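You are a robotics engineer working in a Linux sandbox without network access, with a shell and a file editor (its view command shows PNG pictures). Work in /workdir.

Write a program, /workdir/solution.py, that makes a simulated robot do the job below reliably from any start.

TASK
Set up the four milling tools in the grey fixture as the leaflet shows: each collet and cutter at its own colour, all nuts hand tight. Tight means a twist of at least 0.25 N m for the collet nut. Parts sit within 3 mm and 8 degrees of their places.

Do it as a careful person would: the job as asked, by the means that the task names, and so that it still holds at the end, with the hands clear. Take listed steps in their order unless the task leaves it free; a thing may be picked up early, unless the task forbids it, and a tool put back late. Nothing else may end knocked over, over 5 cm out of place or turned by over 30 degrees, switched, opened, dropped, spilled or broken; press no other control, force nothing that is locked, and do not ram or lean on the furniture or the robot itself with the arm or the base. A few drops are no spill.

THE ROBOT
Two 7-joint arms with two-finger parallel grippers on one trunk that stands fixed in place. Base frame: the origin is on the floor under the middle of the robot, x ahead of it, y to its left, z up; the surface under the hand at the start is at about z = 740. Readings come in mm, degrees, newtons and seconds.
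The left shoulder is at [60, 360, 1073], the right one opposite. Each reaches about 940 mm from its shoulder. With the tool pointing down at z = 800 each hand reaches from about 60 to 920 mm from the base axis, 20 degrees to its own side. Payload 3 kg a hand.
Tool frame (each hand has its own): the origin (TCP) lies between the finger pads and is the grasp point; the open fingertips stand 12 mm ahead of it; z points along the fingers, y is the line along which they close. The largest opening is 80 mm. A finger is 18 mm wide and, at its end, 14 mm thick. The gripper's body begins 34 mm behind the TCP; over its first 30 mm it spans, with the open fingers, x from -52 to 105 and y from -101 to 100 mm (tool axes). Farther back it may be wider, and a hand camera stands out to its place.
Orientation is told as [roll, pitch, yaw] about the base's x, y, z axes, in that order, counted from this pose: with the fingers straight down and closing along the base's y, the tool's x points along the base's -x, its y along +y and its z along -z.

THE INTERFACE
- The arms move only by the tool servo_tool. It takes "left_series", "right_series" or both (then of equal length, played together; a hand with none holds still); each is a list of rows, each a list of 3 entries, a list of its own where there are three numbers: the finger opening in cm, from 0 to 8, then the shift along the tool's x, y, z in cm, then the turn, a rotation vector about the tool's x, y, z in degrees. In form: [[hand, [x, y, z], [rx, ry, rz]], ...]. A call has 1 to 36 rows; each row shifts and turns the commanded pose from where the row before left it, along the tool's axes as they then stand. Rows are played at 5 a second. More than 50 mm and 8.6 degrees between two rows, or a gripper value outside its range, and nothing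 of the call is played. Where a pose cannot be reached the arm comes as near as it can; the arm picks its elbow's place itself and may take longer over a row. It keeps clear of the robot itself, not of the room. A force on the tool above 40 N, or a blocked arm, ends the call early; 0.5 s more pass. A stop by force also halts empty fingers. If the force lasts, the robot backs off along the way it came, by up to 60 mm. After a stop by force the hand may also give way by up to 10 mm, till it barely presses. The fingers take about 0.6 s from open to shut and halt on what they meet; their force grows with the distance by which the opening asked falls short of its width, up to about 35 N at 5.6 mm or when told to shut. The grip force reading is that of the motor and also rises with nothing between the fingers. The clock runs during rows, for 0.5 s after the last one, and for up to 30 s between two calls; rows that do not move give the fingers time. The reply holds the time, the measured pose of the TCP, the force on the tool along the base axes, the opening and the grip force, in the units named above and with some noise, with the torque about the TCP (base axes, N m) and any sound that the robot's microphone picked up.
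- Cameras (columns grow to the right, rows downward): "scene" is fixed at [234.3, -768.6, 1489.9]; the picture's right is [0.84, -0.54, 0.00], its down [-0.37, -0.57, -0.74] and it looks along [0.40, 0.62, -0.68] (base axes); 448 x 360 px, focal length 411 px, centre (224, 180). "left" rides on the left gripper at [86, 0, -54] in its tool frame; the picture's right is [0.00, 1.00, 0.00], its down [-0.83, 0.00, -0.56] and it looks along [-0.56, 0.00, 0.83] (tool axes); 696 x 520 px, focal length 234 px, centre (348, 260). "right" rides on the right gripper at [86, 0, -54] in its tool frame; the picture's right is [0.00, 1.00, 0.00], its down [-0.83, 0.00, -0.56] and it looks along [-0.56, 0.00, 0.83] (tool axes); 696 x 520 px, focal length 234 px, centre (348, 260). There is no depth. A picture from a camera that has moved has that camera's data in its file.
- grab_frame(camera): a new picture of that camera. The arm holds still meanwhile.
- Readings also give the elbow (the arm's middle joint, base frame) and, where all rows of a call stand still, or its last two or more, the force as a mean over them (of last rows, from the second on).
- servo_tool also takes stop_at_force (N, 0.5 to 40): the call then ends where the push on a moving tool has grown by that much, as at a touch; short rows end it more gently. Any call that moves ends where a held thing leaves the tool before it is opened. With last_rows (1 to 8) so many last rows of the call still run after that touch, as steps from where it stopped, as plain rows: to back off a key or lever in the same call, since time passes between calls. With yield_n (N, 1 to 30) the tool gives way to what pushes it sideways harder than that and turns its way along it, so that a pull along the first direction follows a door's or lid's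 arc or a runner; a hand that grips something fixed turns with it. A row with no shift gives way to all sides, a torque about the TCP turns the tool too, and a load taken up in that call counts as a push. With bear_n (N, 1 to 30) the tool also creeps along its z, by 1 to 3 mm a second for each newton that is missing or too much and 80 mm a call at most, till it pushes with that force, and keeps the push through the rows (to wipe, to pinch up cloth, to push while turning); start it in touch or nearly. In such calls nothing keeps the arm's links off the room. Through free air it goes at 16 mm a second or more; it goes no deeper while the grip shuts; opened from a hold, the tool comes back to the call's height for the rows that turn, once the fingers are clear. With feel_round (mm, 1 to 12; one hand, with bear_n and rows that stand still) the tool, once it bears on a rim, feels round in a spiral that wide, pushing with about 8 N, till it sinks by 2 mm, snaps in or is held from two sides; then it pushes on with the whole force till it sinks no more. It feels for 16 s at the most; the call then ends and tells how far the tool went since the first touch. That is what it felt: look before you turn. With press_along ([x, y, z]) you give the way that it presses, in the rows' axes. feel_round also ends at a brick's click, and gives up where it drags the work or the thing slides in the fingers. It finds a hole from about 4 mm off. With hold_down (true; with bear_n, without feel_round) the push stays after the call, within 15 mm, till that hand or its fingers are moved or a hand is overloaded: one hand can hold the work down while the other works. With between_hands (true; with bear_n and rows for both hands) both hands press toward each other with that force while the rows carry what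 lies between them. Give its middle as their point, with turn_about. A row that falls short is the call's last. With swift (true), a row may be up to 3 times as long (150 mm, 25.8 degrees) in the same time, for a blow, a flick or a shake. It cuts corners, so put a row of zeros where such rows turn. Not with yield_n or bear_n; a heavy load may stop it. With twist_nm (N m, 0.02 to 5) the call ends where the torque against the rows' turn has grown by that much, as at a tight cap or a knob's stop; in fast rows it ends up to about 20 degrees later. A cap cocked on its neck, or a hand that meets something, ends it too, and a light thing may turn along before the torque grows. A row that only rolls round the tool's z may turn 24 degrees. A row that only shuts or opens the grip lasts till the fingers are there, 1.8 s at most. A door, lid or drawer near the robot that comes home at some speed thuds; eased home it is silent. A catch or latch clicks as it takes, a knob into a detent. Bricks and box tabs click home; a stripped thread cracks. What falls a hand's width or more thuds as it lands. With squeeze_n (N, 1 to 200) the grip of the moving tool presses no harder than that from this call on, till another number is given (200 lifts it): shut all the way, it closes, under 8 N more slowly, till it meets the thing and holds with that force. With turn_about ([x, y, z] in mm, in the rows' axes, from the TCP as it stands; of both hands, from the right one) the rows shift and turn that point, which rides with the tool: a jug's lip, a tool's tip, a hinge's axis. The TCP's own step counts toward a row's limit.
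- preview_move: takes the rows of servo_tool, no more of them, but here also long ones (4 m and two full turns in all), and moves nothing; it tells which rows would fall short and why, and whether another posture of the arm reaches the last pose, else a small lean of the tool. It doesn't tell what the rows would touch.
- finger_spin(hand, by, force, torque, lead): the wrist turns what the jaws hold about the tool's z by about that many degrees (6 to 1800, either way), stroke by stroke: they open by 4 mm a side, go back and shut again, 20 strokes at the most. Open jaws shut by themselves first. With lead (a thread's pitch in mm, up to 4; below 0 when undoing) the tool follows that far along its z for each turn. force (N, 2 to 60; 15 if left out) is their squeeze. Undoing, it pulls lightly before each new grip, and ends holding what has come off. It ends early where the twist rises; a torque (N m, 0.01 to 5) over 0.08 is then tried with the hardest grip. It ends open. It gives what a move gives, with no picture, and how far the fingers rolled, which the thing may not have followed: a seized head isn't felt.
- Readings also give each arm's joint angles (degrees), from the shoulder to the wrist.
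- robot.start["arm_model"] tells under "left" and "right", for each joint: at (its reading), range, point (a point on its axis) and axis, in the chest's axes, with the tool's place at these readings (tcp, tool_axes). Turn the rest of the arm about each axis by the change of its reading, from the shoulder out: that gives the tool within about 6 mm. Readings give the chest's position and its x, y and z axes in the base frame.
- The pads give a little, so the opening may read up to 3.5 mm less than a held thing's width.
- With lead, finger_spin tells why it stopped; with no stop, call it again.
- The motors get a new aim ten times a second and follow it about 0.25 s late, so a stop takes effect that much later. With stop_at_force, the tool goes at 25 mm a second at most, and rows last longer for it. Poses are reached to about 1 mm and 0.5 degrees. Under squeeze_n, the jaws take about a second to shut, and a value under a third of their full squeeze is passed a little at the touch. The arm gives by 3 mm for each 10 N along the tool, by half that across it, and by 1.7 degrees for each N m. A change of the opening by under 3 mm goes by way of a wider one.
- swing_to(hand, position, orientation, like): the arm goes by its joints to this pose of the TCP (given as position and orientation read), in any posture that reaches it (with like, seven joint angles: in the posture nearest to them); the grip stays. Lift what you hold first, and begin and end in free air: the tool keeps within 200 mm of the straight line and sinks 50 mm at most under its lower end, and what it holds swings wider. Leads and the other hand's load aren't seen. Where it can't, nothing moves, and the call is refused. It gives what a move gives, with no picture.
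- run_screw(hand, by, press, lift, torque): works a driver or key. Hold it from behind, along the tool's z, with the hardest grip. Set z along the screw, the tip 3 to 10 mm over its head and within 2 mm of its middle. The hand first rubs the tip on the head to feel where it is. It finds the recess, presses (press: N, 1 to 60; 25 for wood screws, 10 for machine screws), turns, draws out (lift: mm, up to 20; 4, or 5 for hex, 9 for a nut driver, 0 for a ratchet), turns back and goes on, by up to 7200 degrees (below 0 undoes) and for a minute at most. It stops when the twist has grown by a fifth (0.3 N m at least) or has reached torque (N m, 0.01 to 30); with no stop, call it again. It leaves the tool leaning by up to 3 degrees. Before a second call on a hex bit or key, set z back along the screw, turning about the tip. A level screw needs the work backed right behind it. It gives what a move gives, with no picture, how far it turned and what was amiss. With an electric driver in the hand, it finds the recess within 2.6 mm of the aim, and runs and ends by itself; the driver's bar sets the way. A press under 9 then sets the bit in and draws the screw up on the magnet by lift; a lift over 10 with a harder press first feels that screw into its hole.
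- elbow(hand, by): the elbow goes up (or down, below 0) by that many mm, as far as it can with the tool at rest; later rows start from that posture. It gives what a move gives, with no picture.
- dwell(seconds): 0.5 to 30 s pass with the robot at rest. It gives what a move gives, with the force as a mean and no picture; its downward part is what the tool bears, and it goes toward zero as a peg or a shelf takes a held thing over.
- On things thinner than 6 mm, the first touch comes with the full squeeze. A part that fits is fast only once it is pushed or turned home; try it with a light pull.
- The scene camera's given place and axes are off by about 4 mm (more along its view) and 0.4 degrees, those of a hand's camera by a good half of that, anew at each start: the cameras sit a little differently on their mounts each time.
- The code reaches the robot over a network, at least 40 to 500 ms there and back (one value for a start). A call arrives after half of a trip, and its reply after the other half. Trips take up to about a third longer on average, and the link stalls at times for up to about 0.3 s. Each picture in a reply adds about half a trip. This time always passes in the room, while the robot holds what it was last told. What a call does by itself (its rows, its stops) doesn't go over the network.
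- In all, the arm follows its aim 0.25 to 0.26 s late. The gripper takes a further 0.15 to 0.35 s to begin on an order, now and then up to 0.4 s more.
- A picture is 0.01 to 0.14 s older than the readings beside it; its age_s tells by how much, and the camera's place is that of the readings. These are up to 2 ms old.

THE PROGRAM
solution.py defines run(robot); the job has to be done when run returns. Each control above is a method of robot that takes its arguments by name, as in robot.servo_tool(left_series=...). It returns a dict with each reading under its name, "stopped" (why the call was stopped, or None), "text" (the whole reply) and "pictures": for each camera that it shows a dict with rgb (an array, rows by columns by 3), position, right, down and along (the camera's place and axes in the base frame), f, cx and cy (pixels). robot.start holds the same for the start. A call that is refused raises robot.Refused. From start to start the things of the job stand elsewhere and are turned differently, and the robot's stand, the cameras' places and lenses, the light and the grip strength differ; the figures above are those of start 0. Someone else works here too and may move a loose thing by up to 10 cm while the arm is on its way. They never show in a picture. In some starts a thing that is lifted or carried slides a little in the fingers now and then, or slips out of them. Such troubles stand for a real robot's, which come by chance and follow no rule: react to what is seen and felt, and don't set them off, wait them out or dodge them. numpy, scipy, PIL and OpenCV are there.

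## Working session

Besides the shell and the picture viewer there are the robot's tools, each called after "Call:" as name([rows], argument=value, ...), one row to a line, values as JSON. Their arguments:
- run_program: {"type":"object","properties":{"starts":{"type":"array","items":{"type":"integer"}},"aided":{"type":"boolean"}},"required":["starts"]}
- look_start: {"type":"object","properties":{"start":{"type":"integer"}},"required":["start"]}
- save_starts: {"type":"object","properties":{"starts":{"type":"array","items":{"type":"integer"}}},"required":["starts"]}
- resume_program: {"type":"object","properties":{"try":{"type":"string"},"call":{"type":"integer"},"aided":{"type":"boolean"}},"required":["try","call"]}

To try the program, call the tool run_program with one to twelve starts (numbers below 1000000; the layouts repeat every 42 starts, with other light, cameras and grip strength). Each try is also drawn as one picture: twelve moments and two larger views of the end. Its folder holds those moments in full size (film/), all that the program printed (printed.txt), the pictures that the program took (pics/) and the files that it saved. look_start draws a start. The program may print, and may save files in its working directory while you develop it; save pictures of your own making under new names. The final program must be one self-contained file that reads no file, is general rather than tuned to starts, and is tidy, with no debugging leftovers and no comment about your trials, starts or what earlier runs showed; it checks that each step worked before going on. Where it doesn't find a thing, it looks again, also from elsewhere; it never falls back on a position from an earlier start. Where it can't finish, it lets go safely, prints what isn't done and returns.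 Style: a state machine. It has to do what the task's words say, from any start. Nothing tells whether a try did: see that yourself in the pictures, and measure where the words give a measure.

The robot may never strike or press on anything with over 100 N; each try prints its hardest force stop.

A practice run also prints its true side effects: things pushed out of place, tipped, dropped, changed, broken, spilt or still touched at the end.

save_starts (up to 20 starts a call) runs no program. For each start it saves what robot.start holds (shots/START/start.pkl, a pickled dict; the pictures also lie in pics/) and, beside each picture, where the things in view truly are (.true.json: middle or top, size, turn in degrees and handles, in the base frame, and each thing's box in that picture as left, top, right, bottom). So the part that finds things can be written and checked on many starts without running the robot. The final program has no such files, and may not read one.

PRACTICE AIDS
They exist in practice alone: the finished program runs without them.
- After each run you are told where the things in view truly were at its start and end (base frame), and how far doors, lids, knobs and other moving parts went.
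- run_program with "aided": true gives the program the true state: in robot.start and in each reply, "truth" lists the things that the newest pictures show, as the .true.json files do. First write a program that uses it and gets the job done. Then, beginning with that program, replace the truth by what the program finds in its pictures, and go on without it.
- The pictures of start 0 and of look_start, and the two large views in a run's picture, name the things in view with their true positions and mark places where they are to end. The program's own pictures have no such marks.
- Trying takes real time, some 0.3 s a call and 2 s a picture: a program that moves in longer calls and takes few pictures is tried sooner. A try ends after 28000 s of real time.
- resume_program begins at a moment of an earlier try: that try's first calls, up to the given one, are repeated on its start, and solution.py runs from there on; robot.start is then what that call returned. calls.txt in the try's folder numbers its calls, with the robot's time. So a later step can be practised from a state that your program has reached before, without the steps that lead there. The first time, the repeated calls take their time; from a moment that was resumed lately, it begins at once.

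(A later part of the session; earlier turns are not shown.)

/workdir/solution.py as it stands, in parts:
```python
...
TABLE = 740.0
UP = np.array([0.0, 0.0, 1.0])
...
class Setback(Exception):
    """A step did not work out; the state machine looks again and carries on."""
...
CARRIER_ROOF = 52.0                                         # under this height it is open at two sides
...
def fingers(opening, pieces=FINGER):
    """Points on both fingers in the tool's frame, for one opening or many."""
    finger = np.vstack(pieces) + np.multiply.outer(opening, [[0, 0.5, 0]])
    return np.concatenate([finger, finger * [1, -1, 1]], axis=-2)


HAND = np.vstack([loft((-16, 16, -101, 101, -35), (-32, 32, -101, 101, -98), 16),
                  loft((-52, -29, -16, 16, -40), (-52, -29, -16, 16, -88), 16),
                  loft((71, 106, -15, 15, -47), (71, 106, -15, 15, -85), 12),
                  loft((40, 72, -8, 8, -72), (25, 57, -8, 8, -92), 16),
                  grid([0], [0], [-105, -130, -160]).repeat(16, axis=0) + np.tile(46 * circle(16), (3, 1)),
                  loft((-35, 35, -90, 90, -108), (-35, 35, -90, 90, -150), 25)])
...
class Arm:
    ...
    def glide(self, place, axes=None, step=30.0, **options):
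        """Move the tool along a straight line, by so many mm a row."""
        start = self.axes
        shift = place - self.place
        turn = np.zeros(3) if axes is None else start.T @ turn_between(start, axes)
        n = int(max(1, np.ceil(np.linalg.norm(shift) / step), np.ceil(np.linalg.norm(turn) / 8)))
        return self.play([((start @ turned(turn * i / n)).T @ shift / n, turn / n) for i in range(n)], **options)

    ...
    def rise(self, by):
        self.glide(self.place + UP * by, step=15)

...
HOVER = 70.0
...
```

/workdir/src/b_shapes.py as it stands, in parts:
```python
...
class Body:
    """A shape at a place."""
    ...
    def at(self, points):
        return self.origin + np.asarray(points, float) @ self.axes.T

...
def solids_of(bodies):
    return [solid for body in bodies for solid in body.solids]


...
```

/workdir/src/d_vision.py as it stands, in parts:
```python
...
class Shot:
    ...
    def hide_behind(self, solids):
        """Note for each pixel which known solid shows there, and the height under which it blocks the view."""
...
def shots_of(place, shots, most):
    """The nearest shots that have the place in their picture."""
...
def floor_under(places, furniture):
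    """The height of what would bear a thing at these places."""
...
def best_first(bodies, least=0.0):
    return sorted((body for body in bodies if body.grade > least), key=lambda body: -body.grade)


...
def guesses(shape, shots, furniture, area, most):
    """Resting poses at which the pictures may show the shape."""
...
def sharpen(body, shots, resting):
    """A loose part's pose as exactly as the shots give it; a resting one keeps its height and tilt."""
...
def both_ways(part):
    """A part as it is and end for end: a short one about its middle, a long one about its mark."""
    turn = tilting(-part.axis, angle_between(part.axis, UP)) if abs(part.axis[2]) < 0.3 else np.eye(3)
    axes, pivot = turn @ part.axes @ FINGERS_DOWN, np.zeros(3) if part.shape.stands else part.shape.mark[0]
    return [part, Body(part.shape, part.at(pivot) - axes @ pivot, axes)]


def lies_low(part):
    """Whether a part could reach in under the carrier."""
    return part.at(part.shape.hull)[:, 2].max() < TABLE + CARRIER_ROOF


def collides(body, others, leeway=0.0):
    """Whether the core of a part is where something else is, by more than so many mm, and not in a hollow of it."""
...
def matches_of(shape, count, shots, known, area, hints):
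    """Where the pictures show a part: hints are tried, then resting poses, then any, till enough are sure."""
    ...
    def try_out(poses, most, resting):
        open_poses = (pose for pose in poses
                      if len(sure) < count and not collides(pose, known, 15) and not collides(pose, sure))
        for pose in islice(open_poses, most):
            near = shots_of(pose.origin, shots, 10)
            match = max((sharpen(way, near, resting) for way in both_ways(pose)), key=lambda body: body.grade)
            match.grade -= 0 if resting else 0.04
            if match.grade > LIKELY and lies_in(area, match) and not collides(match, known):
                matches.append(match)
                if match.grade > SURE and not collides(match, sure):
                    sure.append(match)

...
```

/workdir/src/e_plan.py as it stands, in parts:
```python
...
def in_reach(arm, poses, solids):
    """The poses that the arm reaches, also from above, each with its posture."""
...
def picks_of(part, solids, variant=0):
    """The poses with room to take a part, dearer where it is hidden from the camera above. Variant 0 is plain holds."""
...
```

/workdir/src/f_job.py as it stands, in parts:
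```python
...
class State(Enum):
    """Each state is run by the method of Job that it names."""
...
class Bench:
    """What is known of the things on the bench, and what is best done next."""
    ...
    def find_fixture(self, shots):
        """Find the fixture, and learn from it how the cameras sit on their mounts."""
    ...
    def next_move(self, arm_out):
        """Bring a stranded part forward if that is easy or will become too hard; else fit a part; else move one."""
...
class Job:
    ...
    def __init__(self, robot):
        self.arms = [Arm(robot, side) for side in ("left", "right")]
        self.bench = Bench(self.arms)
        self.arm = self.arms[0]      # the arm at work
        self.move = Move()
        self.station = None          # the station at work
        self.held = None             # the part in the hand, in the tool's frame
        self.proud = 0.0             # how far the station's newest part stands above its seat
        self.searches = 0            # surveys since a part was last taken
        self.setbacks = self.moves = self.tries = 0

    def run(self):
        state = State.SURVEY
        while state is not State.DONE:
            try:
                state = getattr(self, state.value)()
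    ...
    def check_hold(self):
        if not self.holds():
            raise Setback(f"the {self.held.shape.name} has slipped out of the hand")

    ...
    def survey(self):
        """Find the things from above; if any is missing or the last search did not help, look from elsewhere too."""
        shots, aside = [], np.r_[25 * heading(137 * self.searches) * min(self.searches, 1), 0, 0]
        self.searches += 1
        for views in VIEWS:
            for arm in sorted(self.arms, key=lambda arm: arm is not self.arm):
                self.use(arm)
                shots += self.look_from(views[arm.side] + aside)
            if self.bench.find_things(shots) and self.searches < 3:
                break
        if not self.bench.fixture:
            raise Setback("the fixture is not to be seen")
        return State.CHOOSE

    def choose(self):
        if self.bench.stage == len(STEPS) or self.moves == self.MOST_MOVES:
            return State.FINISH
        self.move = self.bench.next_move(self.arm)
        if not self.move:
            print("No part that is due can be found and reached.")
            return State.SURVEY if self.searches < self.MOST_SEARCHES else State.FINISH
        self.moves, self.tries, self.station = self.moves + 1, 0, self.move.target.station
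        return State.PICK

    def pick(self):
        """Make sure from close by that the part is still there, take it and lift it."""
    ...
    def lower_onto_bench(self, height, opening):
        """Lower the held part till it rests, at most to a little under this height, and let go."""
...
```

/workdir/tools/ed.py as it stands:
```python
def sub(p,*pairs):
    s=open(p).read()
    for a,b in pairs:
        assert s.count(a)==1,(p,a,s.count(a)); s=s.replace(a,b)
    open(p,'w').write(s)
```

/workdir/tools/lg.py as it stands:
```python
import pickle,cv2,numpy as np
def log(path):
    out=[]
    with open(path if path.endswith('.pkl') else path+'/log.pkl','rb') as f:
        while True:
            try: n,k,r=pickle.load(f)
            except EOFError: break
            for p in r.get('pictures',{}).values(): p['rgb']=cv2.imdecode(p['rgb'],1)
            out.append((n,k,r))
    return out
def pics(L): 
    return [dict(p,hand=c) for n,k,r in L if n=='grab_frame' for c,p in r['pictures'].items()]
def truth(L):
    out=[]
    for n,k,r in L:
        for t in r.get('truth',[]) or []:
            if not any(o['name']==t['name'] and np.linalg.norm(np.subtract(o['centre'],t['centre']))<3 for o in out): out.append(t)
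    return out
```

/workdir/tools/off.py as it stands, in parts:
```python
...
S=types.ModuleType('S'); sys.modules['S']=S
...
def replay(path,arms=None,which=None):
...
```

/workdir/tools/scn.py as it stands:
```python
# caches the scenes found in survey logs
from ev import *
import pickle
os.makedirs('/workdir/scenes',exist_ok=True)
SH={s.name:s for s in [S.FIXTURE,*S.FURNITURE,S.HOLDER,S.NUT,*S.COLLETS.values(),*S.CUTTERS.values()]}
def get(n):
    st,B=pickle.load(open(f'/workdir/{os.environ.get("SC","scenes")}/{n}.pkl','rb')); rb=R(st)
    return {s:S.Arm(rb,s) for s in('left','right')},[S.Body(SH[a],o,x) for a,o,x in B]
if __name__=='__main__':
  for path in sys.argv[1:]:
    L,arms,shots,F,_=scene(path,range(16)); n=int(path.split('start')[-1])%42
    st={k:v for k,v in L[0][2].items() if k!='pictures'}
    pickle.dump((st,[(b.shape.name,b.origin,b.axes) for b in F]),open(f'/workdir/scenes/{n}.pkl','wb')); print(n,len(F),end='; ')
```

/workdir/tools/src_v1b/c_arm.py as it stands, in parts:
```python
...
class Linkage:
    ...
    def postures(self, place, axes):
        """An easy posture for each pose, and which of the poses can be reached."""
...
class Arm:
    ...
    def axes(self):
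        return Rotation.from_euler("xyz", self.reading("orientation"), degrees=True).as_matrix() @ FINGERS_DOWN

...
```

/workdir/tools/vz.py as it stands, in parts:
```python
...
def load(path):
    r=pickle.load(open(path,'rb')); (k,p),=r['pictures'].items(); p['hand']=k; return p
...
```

Call:
run_program(starts=[71,68], aided=true)

```text
start 71: the program ran to its end; ended at 2480 s after 1123 calls; force stops 0; side effects: tool nut1 on the floor; picture: runs/036_start71/film.png
truly, at the start (base frame, mm): tool holder middle [671.0, 406.0, 763.0], turned 176.0 degrees; red collet middle [677.0, -382.0, 763.0], turned -166.0 degrees; ball nose cutter middle [633.0, -455.0, 779.0], turned -166.0 degrees; tool holder middle [828.0, 106.0, 763.0], turned -79.0 degrees; yellow collet middle [566.0, -186.0, 757.0], turned 153.0 degrees; taper cutter middle [749.0, -426.0, 781.0], turned -166.0 degrees; tool holder middle [538.0, 198.0, 763.0], turned 21.0 degrees; green collet middle [884.0, -400.0, 757.0], turned 86.0 degrees; end cutter middle [575.0, -469.0, 781.0], turned -166.0 degrees; tool holder middle [488.0, -15.0, 763.0], turned 143.0 degrees; blue collet middle [618.0, -397.0, 763.0], turned -166.0 degrees; roughing cutter middle [691.0, -440.0, 780.0], turned -166.0 degrees; collet nut middle [879.0, -65.0, 752.0], turned 6.0 degrees; collet nut middle [746.0, -31.0, 752.0], turned -40.0 degrees; collet nut middle [823.0, -150.0, 752.0], turned -128.0 degrees; collet nut middle [848.0, -298.0, 752.0], turned -80.0 degrees
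truly, at the end (base frame, mm): tool holder middle [680.0, -26.0, 814.0], turned -89.0 degrees; red collet middle [680.0, 65.0, 865.0], turned -100.0 degrees; ball nose cutter middle [680.0, 65.0, 881.0], turned -76.0 degrees; tool holder middle [680.0, 65.0, 814.0], turned 90.0 degrees; yellow collet middle [680.0, -26.0, 865.0], turned -176.0 degrees; taper cutter middle [680.0, -26.0, 883.0], turned -106.0 degrees; tool holder middle [680.0, -115.0, 814.0], turned 88.0 degrees; end cutter middle [680.0, -116.0, 883.0], turned -111.0 degrees; tool holder middle [680.0, -206.0, 814.0], turned 89.0 degrees; roughing cutter middle [680.0, -206.0, 882.0], turned -126.0 degrees; collet nut middle [920.0, 8.0, 752.0], turned 9.0 degrees; collet nut middle [680.0, -115.0, 874.0], turned -119.0 degrees; collet nut middle [680.0, -206.0, 874.0], turned -65.0 degrees
Setback in pick: the collet nut is not between the fingers
Setback in put_down: the right arm was stopped: stopped (right hand): the held thing left the tool; the commanded pose is now the measured one
The tool holder is in place at the blue socket.
The tool holder is in place at the green socket.
The tool holder is in place at the red socket.
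The tool holder is in place at the yellow socket.
The yellow collet is in place at the yellow socket.
The blue collet is in place at the blue socket.
The green collet is in place at the green socket.
The red collet is in place at the red socket.
The blue cutter is in place at the blue socket.
The yellow cutter is in place at the yellow socket.
The red cutter is in place at the red socket.
The green cutter is in place at the green socket.
The collet nut is in place at the blue socket.
The collet nut is in place at the green socket.
No part that is due can be found and reached.
No part that is due can be found and reached.
No part that is due can be found and reached.
No part that is due can be found and reached.
No part that is due can be found and reached.
Not done at the red socket: collet nut.
Not done at the yellow socket: collet nut.
Done at the green socket: the nut withstood a twist of 0.28 N m.
Done at the blue socket: the nut withstood a twist of 0.28 N m.

start 68: the program ran to its end; ended at 1452 s after 760 calls; force stops 0; side effects: none; picture: runs/036_start68/film.png
truly, at the start (base frame, mm): tool holder middle [797.0, 147.0, 763.0], turned 84.0 degrees; red collet middle [654.0, -447.0, 763.0], turned 171.0 degrees; ball nose cutter middle [585.0, -496.0, 779.0], turned 171.0 degrees; tool holder middle [533.0, -21.0, 765.0], turned 12.0 degrees; yellow collet middle [510.0, -327.0, 757.0], turned -120.0 degrees; taper cutter middle [704.0, -516.0, 781.0], turned 171.0 degrees; tool holder middle [702.0, 65.0, 763.0], turned -50.0 degrees; green collet middle [825.0, -338.0, 757.0], turned -46.0 degrees; end cutter middle [526.0, -486.0, 781.0], turned 171.0 degrees; tool holder middle [517.0, 74.0, 763.0], turned 97.0 degrees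; blue collet middle [765.0, -304.0, 757.0], turned -86.0 degrees; roughing cutter middle [644.0, -506.0, 780.0], turned 171.0 degrees; collet nut middle [804.0, -57.0, 752.0], turned 164.0 degrees; collet nut middle [719.0, -62.0, 752.0], turned 102.0 degrees; collet nut middle [757.0, -147.0, 752.0], turned 79.0 degrees; collet nut middle [703.0, -288.0, 752.0], turned -76.0 degrees
truly, at the end (base frame, mm): tool holder middle [630.0, -76.0, 814.0], turned 88.0 degrees; ball nose cutter middle [630.0, 15.0, 881.0], turned -110.0 degrees; tool holder middle [630.0, 14.0, 814.0], turned 89.0 degrees; taper cutter middle [630.0, -76.0, 883.0], turned -130.0 degrees; tool holder middle [630.0, -166.0, 814.0], turned 89.0 degrees; end cutter middle [630.0, -166.0, 883.0], turned -134.0 degrees; tool holder middle [630.0, -256.0, 814.0], turned 88.0 degrees; roughing cutter middle [630.0, -257.0, 882.0], turned -160.0 degrees; collet nut middle [630.0, -76.0, 874.0], turned 168.0 degrees; collet nut middle [630.0, -166.0, 874.0], turned 90.0 degrees; collet nut middle [630.0, -256.0, 874.0], turned 60.0 degrees; collet nut middle [630.0, 14.0, 874.0], turned -83.0 degrees; riser pin middle [638.0, 903.0, 780.0], turned 180.0 degrees
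The tool holder is in place at the blue socket.
Setback in insert: the right arm was stopped: stopped (right hand): the held thing left the tool; the commanded pose is now the measured one
The tool holder is in place at the red socket.
The tool holder is in place at the green socket.
The tool holder is in place at the yellow socket.
The green collet is in place at the green socket.
The yellow collet is in place at the yellow socket.
The blue collet is in place at the blue socket.
The red collet is in place at the red socket.
The green cutter is in place at the green socket.
The yellow cutter is in place at the yellow socket.
The blue cutter is in place at the blue socket.
The red cutter is in place at the red socket.
The collet nut is in place at the blue socket.
The collet nut is in place at the green socket.
The collet nut is in place at the yellow socket.
The collet nut is in place at the red socket.
Done at the red socket: the nut withstood a twist of 0.28 N m.
Done at the yellow socket: the nut withstood a twist of 0.28 N m.
Done at the green socket: the nut withstood a twist of 0.28 N m.
Done at the blue socket: the nut withstood a twist of 0.28 N m.
```

```bash
cd /workdir; tools/tr.sh 036_start71 2>/dev/null | grep -v -E "touch z|check$|twist|seat$|proud 7" | head -50 | cut -c1-260; cat tools/tr.sh; echo; cat /tmp/v1.txt | tail -n +18| cut -c1-200; pgrep -f allv.py
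```

```text
#!/bin/bash
# compact trace
sed -e 's/stopped in row/row/; s/(left hand): //; s/(right hand): //; s/the force on the tool changed by as [a-z]*/touch/; s/the torque grew by the amount asked; t[a-z]*/twist/; s/servo_ //; s/\[.stop_at_force.\]//; s/  */ /g; s/tool holder/holder/; s/collet nut/nut/; s/ cpu=[0-9]*//' $1/trace.txt | grep -v 'choose$' | cut -c1-170

20 True 20 61s 0.58 0.73 0.67 0.61 worst 1.2
21 True 20 35s 0.58 0.68 0.69 0.59 worst 2.2 [tool holder [620.0, 421.0, 763.0] tilt 90: e2.2 a1 g0.68]
22 True 20 40s 0.59 0.69 0.72 0.60 worst 2.4 [blue collet [636.0, -535.0, 763.0] tilt 0: e2.4 a0 g0.56]
23 True 20 32s 0.59 0.66 0.73 0.63 worst 1.5
25 True 20 33s 0.61 0.71 0.75 0.58 worst 1.4
26 True 20 33s 0.61 0.68 0.73 0.59 worst 1.3
27 True 20 50s 0.60 0.68 0.69 0.56 worst 1.4
28 True 20 50s 0.59 0.73 0.74 0.59 worst 1.6
29 True 20 41s 0.56 0.69 0.77 0.57 worst 2.0
30 True 20 34s 0.60 0.66 0.69 0.62 worst 1.5
31 True 20 47s 0.60 0.68 0.73 0.59 worst 1.4 **MISS tool holder [509.0, 175.0, 763.0] 90**
33 True 20 47s 0.59 0.72 0.70 0.62 worst 1.6
34 True 20 35s 0.60 0.72 0.72 0.60 worst 1.0
36 True 20 41s 0.59 0.68 0.68 0.58 worst 2.1
37 True 20 43s 0.57 0.73 0.79 0.54 worst 1.8
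39 True 20 36s 0.59 0.68 0.72 0.62 worst 1.9
40 True 20 37s 0.61 0.68 0.70 0.60 worst 1.4
1 True 20 44s 0.59 0.64 0.72 0.59 worst 1.4
12 True 20 46s 0.60 0.68 0.69 0.60 worst 1.6
13 True 20 48s 0.61 0.71 0.71 0.63 worst 1.7
15 True 20 43s 0.59 0.74 0.68 0.62 worst 1.7
2 True 20 52s 0.59 0.67 0.70 0.55 worst 1.6
32 True 20 36s 0.60 0.69 0.74 0.59 worst 1.8
35 True 20 44s 0.59 0.71 0.68 0.60 worst 1.7
41 True 20 50s 0.59 0.75 0.66 0.58 worst 1.9
```

```bash
cd /workdir; tools/tr.sh runs/036_start71 | grep -v -E "touch z|check$|twist|seat$|proud 7" | head -32; echo ......; tools/tr.sh runs/036_start71 | tail -22; echo; tools/tr.sh runs/036_start68 | grep -v -E "touch z|check$|twist|seat$|proud 7" | head -42
```

```text
#0 t=0 survey
 found 3 16 least 0.6 [array([ 3.2, 1.9, 3.7, 0. , -0.1, 0. ]), array([-0.8, 0.2, 1.1, -0.1, -0.1, 0.2])]
#53 t=65 pick nut [879.3 -65.2 752.6] right cost 5.1 w42.0 lean 30 aside
 see #57 nut g=0.69 moved [-0.6 1.1 -0. ] 0.1 err [-0.3 0.9 0.5] tilt 0.1/0
 SETBACK the nut is not between the fingers
#63 t=107 recover
#65 t=110 survey
 found 3 16 least 0.59 [array([ 3.2, 1.9, 3.7, 0. , -0.1, 0. ]), array([-0.8, 0.2, 1.1, -0.1, -0.1, 0.2])]
#118 t=174 pick nut [746. -30.9 752.6] right cost 11.2 w42 lean 16 aside
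 see #125 nut g=0.65 moved [-1. 0.2 0.1] 0.1 err [-0.9 0.3 0.7] tilt 0.1/0
#131 t=225 put_down
 #134 swing_ [] stopped the held thing left the tool; the commanded pose z 902.6 F [-0.3, 0.0, 1.8] w 0.4 
 SETBACK the right arm was stopped: stopped the held thing left the tool; the commanded pose is now the measured one
#134 t=230 recover
#136 t=232 survey
 found 3 15 least 0.62 [array([ 3.2, 1.9, 3.7, 0. , -0.1, 0. ]), array([-0.8, 0.2, 1.1, -0.1, -0.1, 0.2])]
#223 t=373 pick holder [488.8 -14.5 762.9] right cost 3.1 w32.0 lean 40 BLUE
 see #228 holder g=0.67 moved [-0.6 0.9 -0.1] 0.0 err [ 0.2 1.4 -0.2] tilt 90.1/90
#233 t=418 insert
 see #238 holder g=0.67 (kept 0.67 slid 0.67) moved [-0.6 0.6 -1. ] 0.3 err [-0.8 0.7 0.3] tilt 0.4/0
 proud 0.3 err [-0.2 0.3 -0. ] tilt 0.0/0
#260 t=472 pick holder [538. 197.6 763.2] right cost 1.9 w28.0 lean 0 aside
 see #264 holder g=0.74 moved [-0.8 0.4 0.1] 0.1 err [-0.8 0. 0.3] tilt 90.0/90
#269 t=516 put_down
 rests [464.4 -38.8 763.1] 0.73 err [-0.6 0.2 0.1] tilt 90.1/90
#288 t=545 pick holder [464.4 -38.8 763.1] right cost 3.5 w32.0 lean 40 GREEN
 see #293 holder g=0.68 moved [ 0. 0.4 -0. ] 0.2 err [-0.5 0.6 0. ] tilt 90.0/90
#298 t=589 insert
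 see #303 holder g=0.67 (kept 0.67 slid 0.67) moved [-0.4 0.5 -1.4] 0.3 err [-0.9 0.4 -0.2] tilt 0.2/0
 proud 0.2 err [-0.1 0.7 -0. ] tilt 0.0/0
#325 t=644 pick holder [828. 105.4 763.5] left cost 4.5 w49.0 lean 20 aside
 see #332 holder g=0.72 moved [ 0.1 -0.1 0.1] 0.2 err [ 0.1 -0.8 0.6] tilt 90.1/90
......
#732 t=1700 tighten
 #740 ['twist_nm'] None z 890.4 F [1.2, -1.0, 0.8] w 41.4 
 #743 ['twist_nm'] None z 889.9 F [1.8, -0.1, -0.2] w 41.0 
 #746 ['twist_nm'] None z 890.0 F [3.0, 1.2, -2.0] w 40.3 
 #751 ['twist_nm'] None z 890.0 F [1.5, 0.5, -0.1] w 40.9 
 #754 ['twist_nm'] None z 890.9 F [0.6, -1.1, 0.1] w 41.1 
 #757 ['twist_nm'] row 9 twist z 890.3 F [0.4, -0.2, 1.8] w 40.0 
 #761 ['twist_nm'] row 6 twist z 891.6 F [0.2, 1.3, 0.7] w 40.5 
 #764 ['twist_nm'] row 7 twist z 891.5 F [-0.1, 0.2, 0.0] w 40.1 
#766 t=1777 check
 #769 row 25 touch z 898.8 F [0.5, 0.1, -0.3] w 28.1 
 proud 0.3 err [-0.1 -0.3 -0. ] tilt 0.0/0
#770 t=1787 survey
 found 3 1 least 0.75 [array([ 3.2, 1.9, 3.7, 0. , -0.1, 0. ]), array([-0.8, 0.2, 1.1, -0.1, -0.1, 0.2])]
#858 t=1954 survey
 found 3 1 least 0.77 [array([ 3.2, 1.9, 3.7, 0. , -0.1, 0. ]), array([-0.8, 0.2, 1.1, -0.1, -0.1, 0.2])]
#945 t=2119 survey
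 found 3 1 least 0.74 [array([ 3.2, 1.9, 3.7, 0. , -0.1, 0. ]), array([-0.8, 0.2, 1.1, -0.1, -0.1, 0.2])]
#1033 t=2284 survey
 found 3 1 least 0.77 [array([ 3.2, 1.9, 3.7, 0. , -0.1, 0. ]), array([-0.8, 0.2, 1.1, -0.1, -0.1, 0.2])]
#1122 t=2446 finish
end #1123 t=2480 setbacks 2

#0 t=0 survey
 found 3 16 least 0.63 [array([ 2.4, -2. , -2.2, 0.2, 0.2, 0.1]), array([ 0.3, 2.1, -1.7, -0. , -0.1, 0.3])]
#53 t=65 pick holder [517. 74.6 762.3] right cost 2.0 w28.0 lean 10 aside
 see #57 holder g=0.71 moved [-0.7 0.5 0.1] 0.4 err [-0.8 1.1 -0.7] tilt 89.4/90
#63 t=111 put_down
 rests [400.8 -40.9 763.3] 0.75 err [-0.2 0.1 0.3] tilt 90.0/90
#81 t=137 pick holder [400.8 -40.9 763.3] right cost 3.0 w32.0 lean 40 BLUE
 see #86 holder g=0.68 moved [-0.9 0.3 -0. ] 0.2 err [-1.1 0.4 0.2] tilt 89.9/90
#91 t=155 insert
 see #96 holder g=0.66 (kept 0.66 slid 0.66) moved [-1. -0.6 -1. ] 0.8 err [-0.6 -0. -0.1] tilt 0.7/0
 proud 0.7 err [-0.6 -0.4 0. ] tilt 0.0/0
#116 t=208 pick holder [532.4 -20.7 763.6] right cost 6.3 w32.0 lean 40 GREEN
 see #120 holder g=0.47 moved [-2. 0. 0.] 2.8 err [-2.6 9.4 1.6] tilt 90.0/73
#125 t=223 insert
 #127 swing_ [] stopped the held thing left the tool; the commanded pose z 922.7 F [2.4, -2.0, -0.2] w 0.0 
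 SETBACK the right arm was stopped: stopped the held thing left the tool; the commanded pose is now the measured one
#127 t=227 recover
#129 t=230 survey
 found 3 15 least 0.62 [array([ 2.4, -2. , -2.2, 0.2, 0.2, 0.1]), array([ 0.3, 2.1, -1.7, -0. , -0.1, 0.3])]
#180 t=292 pick holder [ 521.6 -251.3 761.7] left cost 4.0 w32.0 lean 25 RED
 see #184 holder g=0.67 moved [ 1.6 0.1 -0.1] 0.2 err [ 1.1 -0.2 -0.3] tilt 73.4/73
#189 t=336 insert
 see #194 holder g=0.68 (kept 0.68 slid 0.68) moved [1.2 0.4 0.8] 0.2 err [0.8 0.5 0.1] tilt 0.5/1
 proud 0.2 err [ 0.1 -0.2 -0. ] tilt 0.0/0
#217 t=409 pick holder [702.2 65.1 762.6] right cost 3.9 w32.0 lean 20 aside
 see #224 holder g=0.74 moved [-0.2 -1. 0.2] 0.3 err [-0.1 -0.9 -0.3] tilt 89.8/90
#229 t=431 put_down
 rests [461.7 -20.1 763.2] 0.76 err [-0.3 -0.1 0.2] tilt 89.9/90
#248 t=461 pick holder [461.7 -20.1 763.2] right cost 3.2 w32.0 lean 40 GREEN
 see #252 holder g=0.73 moved [-0.5 0.3 0.1] 0.3 err [-0.8 0.2 0.3] tilt 89.6/90
#257 t=480 insert
 see #262 holder g=0.67 (kept 0.67 slid 0.67) moved [-0.6 -0.1 -0.6] 0.9 err [-0.3 -0.2 0.1] tilt 1.0/1
 proud 0.3 err [-0.4 0. -0. ] tilt 0.0/0
#285 t=544 pick holder [797.8 146.5 763.3] left cost 5.5 w16.0 lean 0 aside
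 see #291 holder g=0.75 moved [0.2 0.3 0.1] 0.0 err [ 1. -0.2 0.4] tilt 90.0/90
#296 t=564 put_down
 rests [461.6 19.2 762.8] 0.76 err [ 0.6 0.2 -0.2] tilt 90.1/90
#313 t=588 pick holder [461.6 19.2 762.8] right cost 5.0 w32.0 lean 40 YELLOW
 see #320 holder g=0.69 moved [-2. -0.4 -0.2] 0.1 err [-1.4 -0.2 -0.4] tilt 90.1/90
#325 t=616 insert
 see #331 holder g=0.67 (kept 0.67 slid 0.66) moved [-0.5 -1. -0.6] 0.5 err [-1.1 -1. 0.3] tilt 0.3/0
 proud 0.2 err [-0.1 0.4 -0. ] tilt 0.0/0
```

View /workdir/runs/036_start71/film.png

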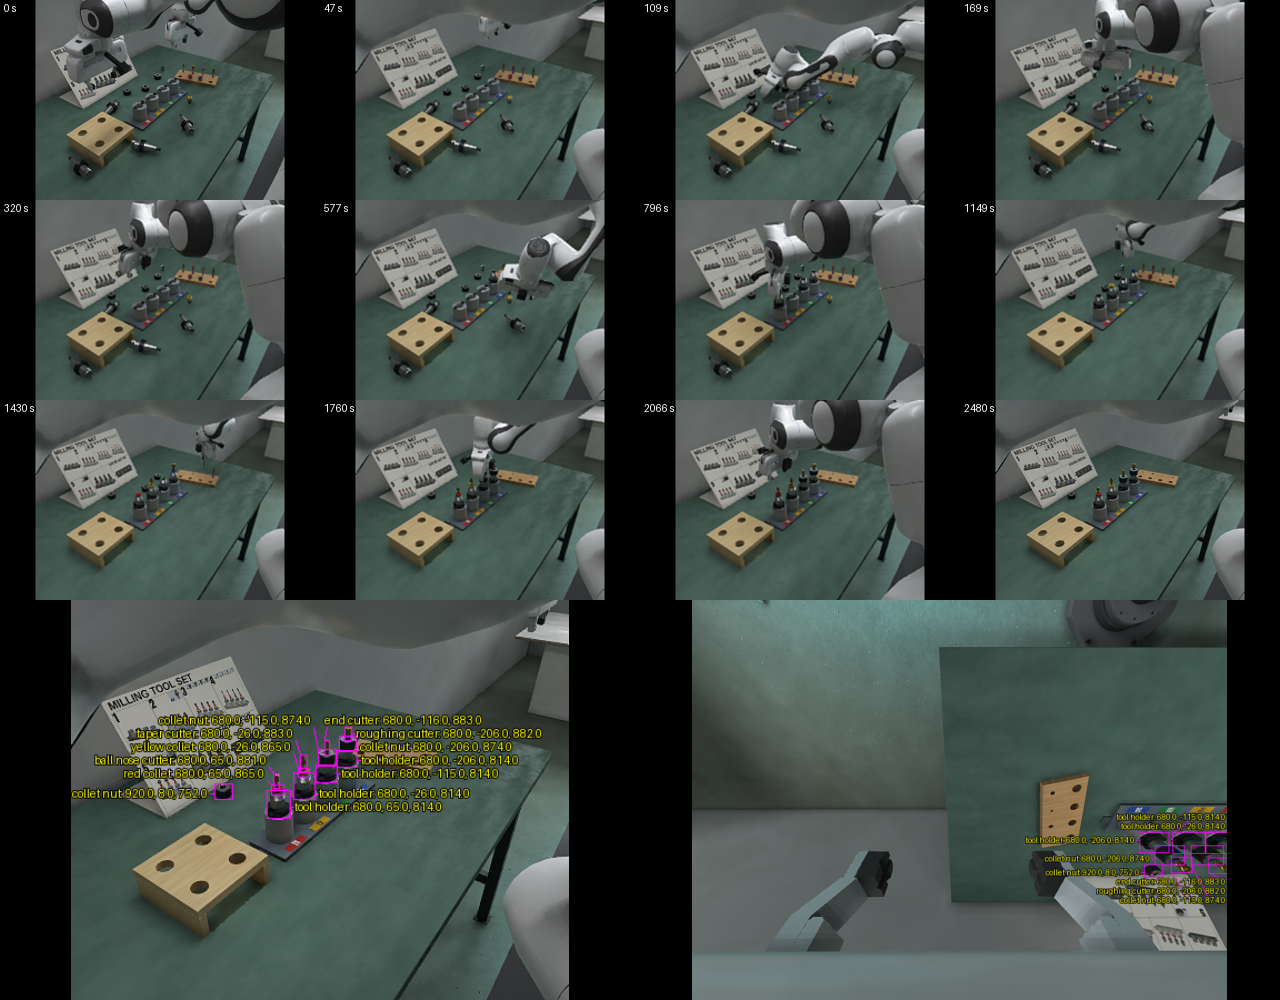

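```bash
cd /workdir/tools; cat > rd.py <<'E'
from off import *
L=log(sys.argv[1]); h=sys.argv[2]
for i in range(int(sys.argv[3]),int(sys.argv[4])):
    n,k,r=L[i]
    if h+'_position' in r: print(i,n[:5],'t%.1f'%r['t'],r[h+'_position'],r[h+'_orientation'],'F',r[h+'_contact_force'],'w',r[h+'_gripper_width'],'g',r[h+'_grasp_force'],str(r.get('stopped'))[:40],r.get('sound',''),r.get('sounds',''),len(k.get(h+'_series',[])))
    else: print(i,n)
E
python3 rd.py ../runs/036_start71 right 56 66; python3 rd.py ../runs/036_start71 right 124 137; cat ../runs/0{2[4-9],36}*/trace.txt | grep -E "^   see" | grep -v kept | awk '{for(i=1;i<=NF;i++) if($i ~ /^g=/){print $(i-1), substr($i,3)}}' | sort -k1,1 -k2,2n | awk '{a[$1]=a[$1]" "$2; n[$1]++} END{for(k in a) print k, n[k], substr(a[k],1,150)}'
```

```text
56 servo t98.9 [879.6, -64.7, 833.3] [0.0, 30.1, -159.7] F [0.5, -0.2, -0.3] w 79.9 g 0.0 None   1
57 grab_frame
58 servo t100.2 [879.6, -64.7, 833.3] [0.0, 30.1, -159.7] F [0.4, -0.8, -0.1] w 58.2 g 0.1 None   1
59 servo t101.4 [878.0, -64.1, 806.4] [0.1, 30.1, -160.1] F [0.6, -0.2, -0.6] w 58.2 g 0.0 None   2
60 servo t102.2 [879.4, -65.3, 809.6] [-0.5, 30.0, -160.5] F [-0.2, -0.1, 0.3] w 58.2 g 0.1 None   1
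61 servo t103.0 [878.4, -63.4, 808.5] [0.2, 29.7, -159.6] F [-0.2, 0.0, 0.6] w 58.2 g 0.1 None   1
62 servo t105.9 [879.1, -65.0, 763.4] [0.0, 30.2, -160.2] F [-0.3, -0.6, 0.3] w 58.2 g 0.1 None   12
63 servo t107.3 [879.0, -65.1, 763.2] [0.0, 30.1, -160.2] F [-0.4, 0.8, 0.0] w 0.0 g 33.5 None   1
64 servo t108.5 [879.0, -65.1, 763.1] [0.0, 30.1, -160.2] F [0.7, -0.1, -0.1] w 16.1 g 0.1 None   1
65 servo t110.1 [878.4, -65.2, 834.3] [0.0, 30.1, -160.2] F [0.7, 0.1, -0.3] w 16.1 g 0.2 None   5
124 servo t215.5 [747.1, -28.8, 839.7] [4.1, 15.0, -13.5] F [0.1, 0.4, -0.4] w 79.9 g 0.1 None   1
125 grab_frame
126 servo t216.7 [747.1, -28.8, 840.1] [4.1, 15.0, -13.5] F [-0.5, 0.6, 0.7] w 58.1 g 0.2 None   1
127 servo t217.7 [745.2, -31.6, 815.5] [4.1, 15.0, -13.5] F [-0.3, 0.0, 0.1] w 58.1 g 0.1 None   2
128 servo t220.7 [745.1, -30.9, 768.9] [4.1, 15.0, -13.5] F [0.8, -0.3, 0.0] w 58.1 g 0.1 None   12
129 servo t222.4 [745.5, -30.8, 768.8] [4.1, 15.1, -13.6] F [0.4, -0.4, 0.4] w 41.3 g 42.6 None   1
130 servo t223.4 [748.9, -29.5, 772.5] [4.0, 15.1, -13.6] F [0.4, -0.4, -1.5] w 41.3 g 42.7 None   2
131 servo t225.0 [749.1, -31.0, 841.0] [4.0, 15.1, -13.6] F [0.0, -0.2, -2.3] w 41.3 g 42.6 None   5
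132 servo t226.3 [750.1, -30.5, 885.4] [4.0, 15.1, -13.6] F [-0.3, -0.3, -0.6] w 41.3 g 43.3 None   2
133 swing t228.5 [613.8, -28.3, 902.2] [2.1, 13.0, 22.5] F [-0.5, 0.3, -0.3] w 41.1 g 0.0 None   0
134 swing t229.7 [594.5, -32.7, 902.6] [2.3, 13.0, 26.7] F [-0.3, 0.0, 1.8] w 0.4 g 30.2 stopped (right hand): the held thing lef   0
135 servo t230.9 [595.3, -33.3, 901.5] [2.3, 13.0, 26.4] F [0.5, 0.0, 0.3] w 16.0 g 0.0 None   1
136 servo t232.4 [595.9, -34.7, 972.5] [2.3, 13.0, 26.4] F [0.1, 0.1, 0.3] w 16.0 g 0.1 None   5
nut 37  0.45 0.47 0.50 0.50 0.51 0.52 0.53 0.53 0.53 0.54 0.56 0.57 0.65 0.66 0.66 0.66 0.67 0.68 0.69 0.72 0.72 0.72 0.73 0.73 0.74 0.74 0.74 0.74 0.74 0.75
cutter 50  0.27 0.29 0.45 0.47 0.50 0.50 0.51 0.57 0.59 0.60 0.60 0.63 0.63 0.63 0.63 0.63 0.63 0.64 0.64 0.64 0.64 0.65 0.65 0.65 0.65 0.65 0.66 0.66 0.66 0.66
collet 45  0.46 0.47 0.48 0.52 0.53 0.53 0.55 0.55 0.55 0.55 0.55 0.55 0.56 0.56 0.56 0.57 0.57 0.57 0.57 0.57 0.57 0.57 0.58 0.58 0.58 0.58 0.59 0.59 0.59 0.59
holder 111  0.14 0.28 0.41 0.44 0.45 0.46 0.46 0.47 0.47 0.47 0.47 0.48 0.48 0.48 0.49 0.49 0.49 0.49 0.49 0.49 0.50 0.50 0.50 0.50 0.50 0.51 0.51 0.51 0.52 0.52
```

```bash
cd /workdir/tools; cat > far.py <<'E'
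from scn import *
from dataclasses import replace
arms,F=get(29); A=list(arms.values())
print([(b.shape.name,b.origin,round(yaw(b))) for b in F[:4]])
p=S.Body(S.NUT,np.array([920,8,752.5]),np.eye(3))
for name,bod in (('none',[]),('leaflet',[F[3]]),('fixture',[F[0]]),('carrier',[F[1]]),('furn',F[:4]),('all',[b for b in F if np.linalg.norm(b.origin-[879,-66,752])>10])):
    so=S.solids_of(bod)
    for v in (0,1):
        P=S.picks_of(p,so,v); o=[]
        for a in A:
            Q=S.in_reach(a,P,so); o.append(f'{a.side} {len(Q)} {Q.least:.1f}'+(str(S.Rotation.from_matrix(Q.axes[0]@S.FINGERS_DOWN).as_euler('ZYX',degrees=True).round())+str(Q.postures[0].round()) if len(Q) else ''))
        print(name,v,len(P),*o)
E
python3 far.py
```

```text
[('fixture', array([679.82, -71.21, 740.  ]), 0), ('carrier', array([699.71, 268.09, 740.  ]), 0), ('block', array([ 654.33, -418.73,  740.  ]), 14), ('leaflet', array([962.54, -45.4 , 740.  ]), 2)]
none 0 936 left 0 inf right 0 inf
none 1 5975 left 0 inf right 0 inf
leaflet 0 169 left 0 inf right 0 inf
leaflet 1 1097 left 0 inf right 0 inf
fixture 0 936 left 0 inf right 0 inf
fixture 1 5975 left 0 inf right 0 inf
carrier 0 936 left 0 inf right 0 inf
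carrier 1 5975 left 0 inf right 0 inf
furn 0 169 left 0 inf right 0 inf
furn 1 1097 left 0 inf right 0 inf
all 0 119 left 0 inf right 0 inf
all 1 717 left 0 inf right 0 inf
```

```bash
cd /workdir/tools; python3 rd.py ../runs/036_start68 right 119 129; cat > m31.py <<'E'
from off import *
from scn import get
n=31; pos=(509,175)
L,arms,shots=replay(f'../runs/035_start{n}',which=range(16)); B=S.Bench(list(arms.values())); B.find_fixture(shots); F=get(n)[1]
print(F[1].origin,[(b.origin,b.axis) for b in F if b.shape is S.HOLDER]); print([(t['centre'],t['tilt']) for t in truth(L) if t['name']=='tool holder'])
for s in shots: s.hide_behind(S.solids_of(F[:4]))
hints=[S.Body(S.HOLDER,h,np.eye(3)) for h in F[1].at(S.CARRIER_HOLES)]
for m in S.matches_of(S.HOLDER,4,shots,F[:4],S.BENCH+B.fixture.origin[:2,None],hints): print(m.origin,m.axis,'%.2f'%m.grade)
G=S.best_first(S.guesses(S.HOLDER,shots,F[:4],S.BENCH+B.fixture.origin[:2,None],60),0.4)
for i,g in enumerate(G):
    if np.linalg.norm(g.origin[:2]-pos)<60:
        print(i,g.origin.round(),g.axis,round(g.grade,2),S.collides(g,F[:4],15),'->',*[f"{r.origin.round()} {r.axis} {r.grade:.2f}" for r in [S.sharpen(w,S.shots_of(g.origin,shots,10),True) for w in S.both_ways(g)]])
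E
python3 m31.py
```

```text
119 servo t213.7 [523.1, 20.3, 834.3] [0.0, 40.1, 101.9] F [0.4, -0.6, 0.1] w 12.9 g 0.1 None   1
120 grab_frame
121 servo t215.3 [523.1, 20.3, 834.3] [0.0, 40.1, 102.0] F [-0.7, -0.4, 0.1] w 48.7 g 0.1 None   1
122 servo t216.3 [521.9, 18.7, 808.3] [0.0, 40.1, 101.9] F [-0.2, 0.1, 0.3] w 48.7 g 0.1 None   2
123 servo t219.2 [522.4, 19.3, 764.4] [0.0, 40.0, 101.9] F [0.4, -0.4, 0.2] w 48.7 g 0.1 None   12
124 servo t220.9 [522.2, 19.3, 764.1] [0.0, 40.1, 102.3] F [0.6, 0.8, 0.2] w 29.3 g 44.5 None   1
125 servo t223.0 [521.9, 18.6, 833.8] [0.2, 40.2, 102.4] F [0.5, 0.1, -4.6] w 27.2 g 44.5 None   5
126 servo t224.4 [521.5, 19.7, 907.9] [0.2, 40.2, 102.5] F [-0.5, -0.9, -4.3] w 27.0 g 43.7 None   3
127 swing t227.3 [594.1, -76.2, 922.7] [1.7, -9.3, 143.3] F [2.4, -2.0, -0.2] w 0.0 g 32.9 stopped (right hand): the held thing lef   0
128 servo t228.3 [592.2, -75.5, 921.3] [1.9, -9.5, 143.1] F [0.3, 0.1, -0.3] w 16.4 g 0.1 None   1
[649.59 169.41 740.  ] [(array([876.1 , 223.21, 762.59]), array([ 1.  ,  0.03, -0.  ])), (array([ 433.8 , -198.19,  762.88]), array([ 0.32,  0.95, -0.  ])), (array([382.48, -44.64, 763.22]), array([0.28, 0.96, 0.  ])), (array([571.92, 162.25, 763.  ]), array([ 0.81, -0.58,  0.  ]))]
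[([509.0, 175.0, 763.0], 90), ([382.0, -44.0, 763.0], 90), ([877.0, 223.0, 763.0], 90), ([433.0, -198.0, 763.0], 90)]
[571.85 162.36 762.99] [ 0.81 -0.58  0.  ] 0.61
[876.11 223.21 762.59] [ 1.    0.03 -0.  ] 0.70
[ 433.79 -198.19  762.87] [ 0.32  0.95 -0.  ] 0.67
[382.47 -44.64 763.21] [0.28 0.96 0.  ] 0.66
0 [563. 163. 763.] [ 0.81 -0.59  0.  ] 0.79 False -> [572. 162. 763.] [ 0.81 -0.58  0.  ] 0.61 [589. 147. 763.] [-0.81  0.59  0.  ] 0.51
4 [563. 183. 763.] [0.81 0.59 0.  ] 0.71 False -> [569. 190. 763.] [ 0.88  0.48 -0.01] 0.51 [586. 211. 763.] [-0.73 -0.68  0.  ] 0.47
6 [563. 196. 761.] [0.78 0.57 0.28] 0.71 False -> [570. 190. 761.] [0.87 0.41 0.27] 0.59 [586. 210. 761.] [-0.38 -0.88  0.28] 0.49
8 [563. 164. 761.] [ 0.78 -0.57  0.28] 0.69 False -> [569. 154. 761.] [ 0.67 -0.68  0.28] 0.55 [588. 150. 761.] [-0.8   0.53  0.27] 0.41
9 [512. 174. 763.] [1. 0. 0.] 0.69 False -> [508. 175. 763.] [ 1.   -0.01  0.  ] 0.70 [537. 173. 763.] [-1.    0.1  -0.01] 0.50
10 [508. 178. 763.] [1. 0. 0.] 0.67 False -> [508. 175. 763.] [ 1. -0.  0.] 0.71 [536. 173. 763.] [-0.99  0.12  0.  ] 0.49
22 [538. 174. 761.] [-0.96  0.    0.28] 0.6 False -> [534. 174. 761.] [-0.96  0.04  0.27] 0.42 [516. 176. 761.] [ 0.94 -0.21  0.27] 0.46
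26 [534. 178. 761.] [-0.96  0.    0.28] 0.58 False -> [534. 175. 761.] [-0.96  0.03  0.26] 0.42 [516. 176. 761.] [ 0.94 -0.21  0.27] 0.46
56 [541. 184. 798.] [ 0.  0. -1.] 0.42 False -> [543. 186. 798.] [ 0. -0. -1.] 0.31 [542. 185. 772.] [-0. -0.  1.] 0.26
60 [541. 165. 798.] [ 0.  0. -1.] 0.41 False -> [544. 167. 798.] [ 0.  0. -1.] 0.32 [539. 175. 772.] [-0. -0.  1.] 0.29
64 [537. 166. 798.] [ 0.  0. -1.] 0.4 False -> [544. 167. 798.] [ 0.  0. -1.] 0.32 [539. 175. 772.] [-0. -0.  1.] 0.29
69 [537. 187. 798.] [ 0.  0. -1.] 0.4 False -> [543. 186. 798.] [ 0. -0. -1.] 0.30 [542. 185. 772.] [ 0. -0.  1.] 0.26
```

```bash
cd /workdir/tools; cat > wd.py <<'E'
import re,glob,pickle
import numpy as np
def lite(path):
    out=[]
    with open(path+'/log.pkl','rb') as f:
        while True:
            try: n,k,r=pickle.load(f)
            except Exception: break
            r.pop('pictures',None); out.append((n,k,r))
    return out
from collections import defaultdict
D=defaultdict(list)
for p in sorted(glob.glob('../runs/02[3-9]_*')+glob.glob('../runs/036_*')):
    try: T=open(p+'/trace.txt').read(); L=lite(p)
    except Exception: continue
    ev=[(int(m[1]),m[2]) for m in re.finditer(r'^#(\d+) t=\S+ cpu=\S+ (.*)$',T,re.M)]
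    for (a,x),(b,y),(c,z) in zip(ev,ev[1:],ev[2:]):
        if x.startswith('pick') and y in('insert','put_down'):
            h='left' if ' left ' in x else 'right'; W=[(r[h+'_gripper_width'],r[h+'_grasp_force']) for n,k,r in L[a+1:b+1] if h+'_position' in r]
            g=[w for w,f in W if f>15]; m=re.search(r'pick (.*?) \[.* w([\d.]+)',x)
            if g and b<len(L): D[(m[1].split()[-1],round(float(m[2])))].append(f'{g[0]:.1f}/{g[-1]-g[0]:+.1f}'+('!' if z=='recover' else ''))
for k in sorted(D): print(k,*D[k][:45])
for p in sorted(glob.glob('../runs/0[23]*_*')):
    try: T=open(p+'/printed.txt').read()
    except Exception: continue
    if 'Setback' in T or 'Done' in T: print(p[8:],[l[11:60] for l in T.splitlines() if l.startswith('Setback')])
E
python3 wd.py | cut -c1-520
```

```text
('collet', 22) 23.7/+0.0 22.7/+0.0 23.1/-0.2
('collet', 24) 22.7/+0.0 23.5/+0.0 23.8/+0.0 23.7/+0.0 23.8/+0.0 23.7/+0.0 23.4/+0.0 23.7/-0.1 23.4/+0.0 23.7/+0.0 24.0/+0.0 23.5/+0.0 23.3/+0.0 23.5/+0.0 23.8/+0.0 22.8/+0.0 23.3/+0.0 23.4/+0.0 22.7/+0.0 23.5/+0.0 23.1/+0.0
('collet', 37) 34.2/+0.0
('cutter', 11) 11.3/+0.0 11.5/+0.0 0.0/+11.4 11.0/+0.0 0.0/+10.7
('cutter', 12) 0.1/+10.9! 0.1/+10.7! 10.8/+0.0 0.0/+10.5 0.0/+10.8
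('cutter', 14) 0.1/+12.8 12.9/+0.0 12.8/+0.0 0.1/+12.2 0.0/+12.6
('cutter', 16) 0.0/+15.4 0.0/+14.9 15.0/+0.0! 0.1/+14.5 0.1/+14.7 15.2/+0.0
('holder', 16) 15.7/+0.3 15.8/+0.0! 16.0/+0.0 16.1/+0.0 15.6/+0.0
('holder', 28) 29.3/+0.0 29.6/+0.0 29.3/-0.2
('holder', 32) 31.3/+0.0 31.0/-0.6 31.5/+0.0 31.8/-0.2 31.6/-0.1 31.8/+0.0 31.6/-0.2 31.5/+0.0 31.6/+0.0! 31.5/+0.0 31.5/+0.0 31.4/+0.0 31.7/+0.0 31.4/-0.1 31.5/+0.0! 31.4/+0.0 31.2/+0.0 31.5/+0.0 29.3/-2.1! 31.4/+0.0 31.4/+0.0 31.5/-0.3 31.8/+0.0 31.4/+0.0 31.7/+0.0 31.6/+0.0 30.4/+0.0
('holder', 49) 49.0/+0.0
('nut', 42) 41.3/+0.0 40.7/+0.0 41.8/+0.0 41.9/+0.0 41.5/+0.0 41.3/+0.0 0.0/+41.6! 40.9/+0.0 41.4/+0.0 41.2/+0.0 41.0/+0.0 0.2/+41.3 41.4/+0.0 40.4/+0.0 41.6/+0.0 41.3/+0.0! 0.0/+41.2 40.8/+0.0
021_start24 ['pick: swing_to was refused: it found no way there', 'pick: swing_to was refused: it found no way there', 'pick: swing_to was refused: it found no way there', 'pick: swing_to was refused: it found no way there', 'pick: swing_to was refused: it found no way there', 'pick: swing_to was refused: it found no way there', 'pick: swing_to was refused: it found no way there', 'pick: swing_to was refused: it found no way there', 'pick: swing_to was refused: it found no way there']
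022_start24 ['pick: the right arm falls short', 'pick: swing_to was refused: it found no way there', 'insert: forced drop', 'pick: the right arm was stopped: stopped in row 5', 'insert: forced drop', 'insert: the right arm was stopped: stopped in row', 'insert: forced drop', 'insert: the right arm was stopped: stopped in row', 'insert: forced drop']
024_start77 ['pick: the tool holder has slipped out of the hand', 'put_down: the left arm was stopped: stopped (left', 'pick: the tool holder has slipped out of the hand']
025_start74 ['pick: the tool holder is no longer where it was', 'choose: no part that is due can be found and reac', 'choose: no part that is due can be found and reac', 'choose: no part that is due can be found and reac', 'choose: no part that is due can be found and reac', 'choose: no part that is due can be found and reac', 'choose: no part that is due can be found and reac', 'choose: no part that is due can be found and reac', 'choose: no part that is due can be found and reac', 'choose: no part that is due can
026_start46 ['insert: forced drop', 'put_down: there is no way to set the red cutter d', 'put_down: there is no way to set the red cutter d', 'put_down: there is no way to set the red cutter d', 'put_down: there is no way to set the red cutter d', 'put_down: there is no way to set the red cutter d', 'put_down: there is no way to set the red cutter d', 'put_down: there is no way to set the red cutter d', 'put_down: there is no way to set the red cutter d', 'put_down: there is no way to set the red cutter d', 'put_do
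027_start55 ['pick: the tool holder is no longer where it was', 'put_down: the right arm was stopped: stopped in r', 'insert: the right arm was stopped: stopped in row', 'insert: forced drop', 'pick: the red cutter is no longer where it was', 'pick: the red cutter is no longer where it was', 'pick: the red cutter is no longer where it was', 'pick: the red cutter is no longer where it was', 'pick: the red cutter is no longer where it was', 'pick: the red cutter is no longer where it was']
029_start80 ['insert: the left arm was stopped: stopped (left h', 'insert: forced drop', 'pick: the right arm was stopped: stopped in row 5', 'insert: forced drop']
030_start687284 ['pick: the collet nut is no longer where it was']
030_start858165 []
031_start496105 []
031_start943317 ['pick: the tool holder is not between the fingers']
036_start68 ['insert: the right arm was stopped: stopped (right']
036_start71 ['pick: the collet nut is not between the fingers', 'put_down: the right arm was stopped: stopped (rig']
```

```bash
cd /workdir/tools; tail -1 ../runs/036_start68/trace.txt; tail -1 ../runs/036_start71/trace.txt; ls -l --time-style=full-iso ../runs/036_start{68,71}/{solution.py,trace.txt,film.png} | awk '{print $7,$9}'; python3 - <<'E'
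from ed import sub
sub('../src/d_vision.py',
('''            match.grade -= 0 if resting else 0.04
''','''            roofed = lies_low(match) and floor_under(match.origin[None], furniture)[0] > TABLE + CARRIER_ROOF
            match.grade -= 0.04 * (not resting) + 0.12 * roofed
'''))
sub('../src/f_job.py',
('''        self.searches = 0            # surveys since a part was last taken
''','''        self.searches = 0            # surveys since a part was last taken
        self.stirred = False         # whether taking it may have shifted a neighbour
'''),
('''        self.searches += 1
''','''        self.searches, self.stirred = self.searches + 1, False
'''),
('''            return State.FINISH
        self.move = self.bench.next_move(self.arm)''','''            return State.FINISH
        if self.stirred:
            return State.SURVEY
        self.move = self.bench.next_move(self.arm)'''),
('''        self.searches = 0
        way_out = self.bench.way_out(part, arm.place + np.vstack([HAND, fingers(arm.width)]) @ arm.axes.T)
        if way_out.any():
            arm.glide(arm.place + way_out + UP * 3, step=3, stop_at_force=10)
        arm.rise(HOVER)
        self.check_hold()
''','''        gripped = arm.width
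        way_out = self.bench.way_out(part, arm.place + np.vstack([HAND, fingers(gripped)]) @ arm.axes.T)
        self.searches, self.stirred = 0, way_out.any()
        if self.stirred:
            arm.glide(arm.place + way_out + UP * 3, step=3, stop_at_force=10)
        arm.rise(HOVER)
        self.check_hold()
        if arm.width < gripped - 1.5:
            self.lower_onto_bench(part.origin[2], pick.openings)
            raise Setback(f"the {part.shape.name} does not sit firmly in the fingers")
'''))
E
python3 allv.py ../runs/035_start31; cd ..; tools/build.sh dev
```

```text
end #760 t=1452 cpu=143 setbacks 1
end #1123 t=2480 cpu=1197 setbacks 2
00:00:00.000000000 ../runs/036_start68/film.png
18:17:44.373236864 ../runs/036_start68/solution.py
18:49:33.643476409 ../runs/036_start68/trace.txt
00:00:00.000000000 ../runs/036_start71/film.png
18:17:44.205480584 ../runs/036_start71/solution.py
19:12:37.940278665 ../runs/036_start71/trace.txt
31 True 20 66s 0.60 0.68 0.73 0.59 worst 1.4
```

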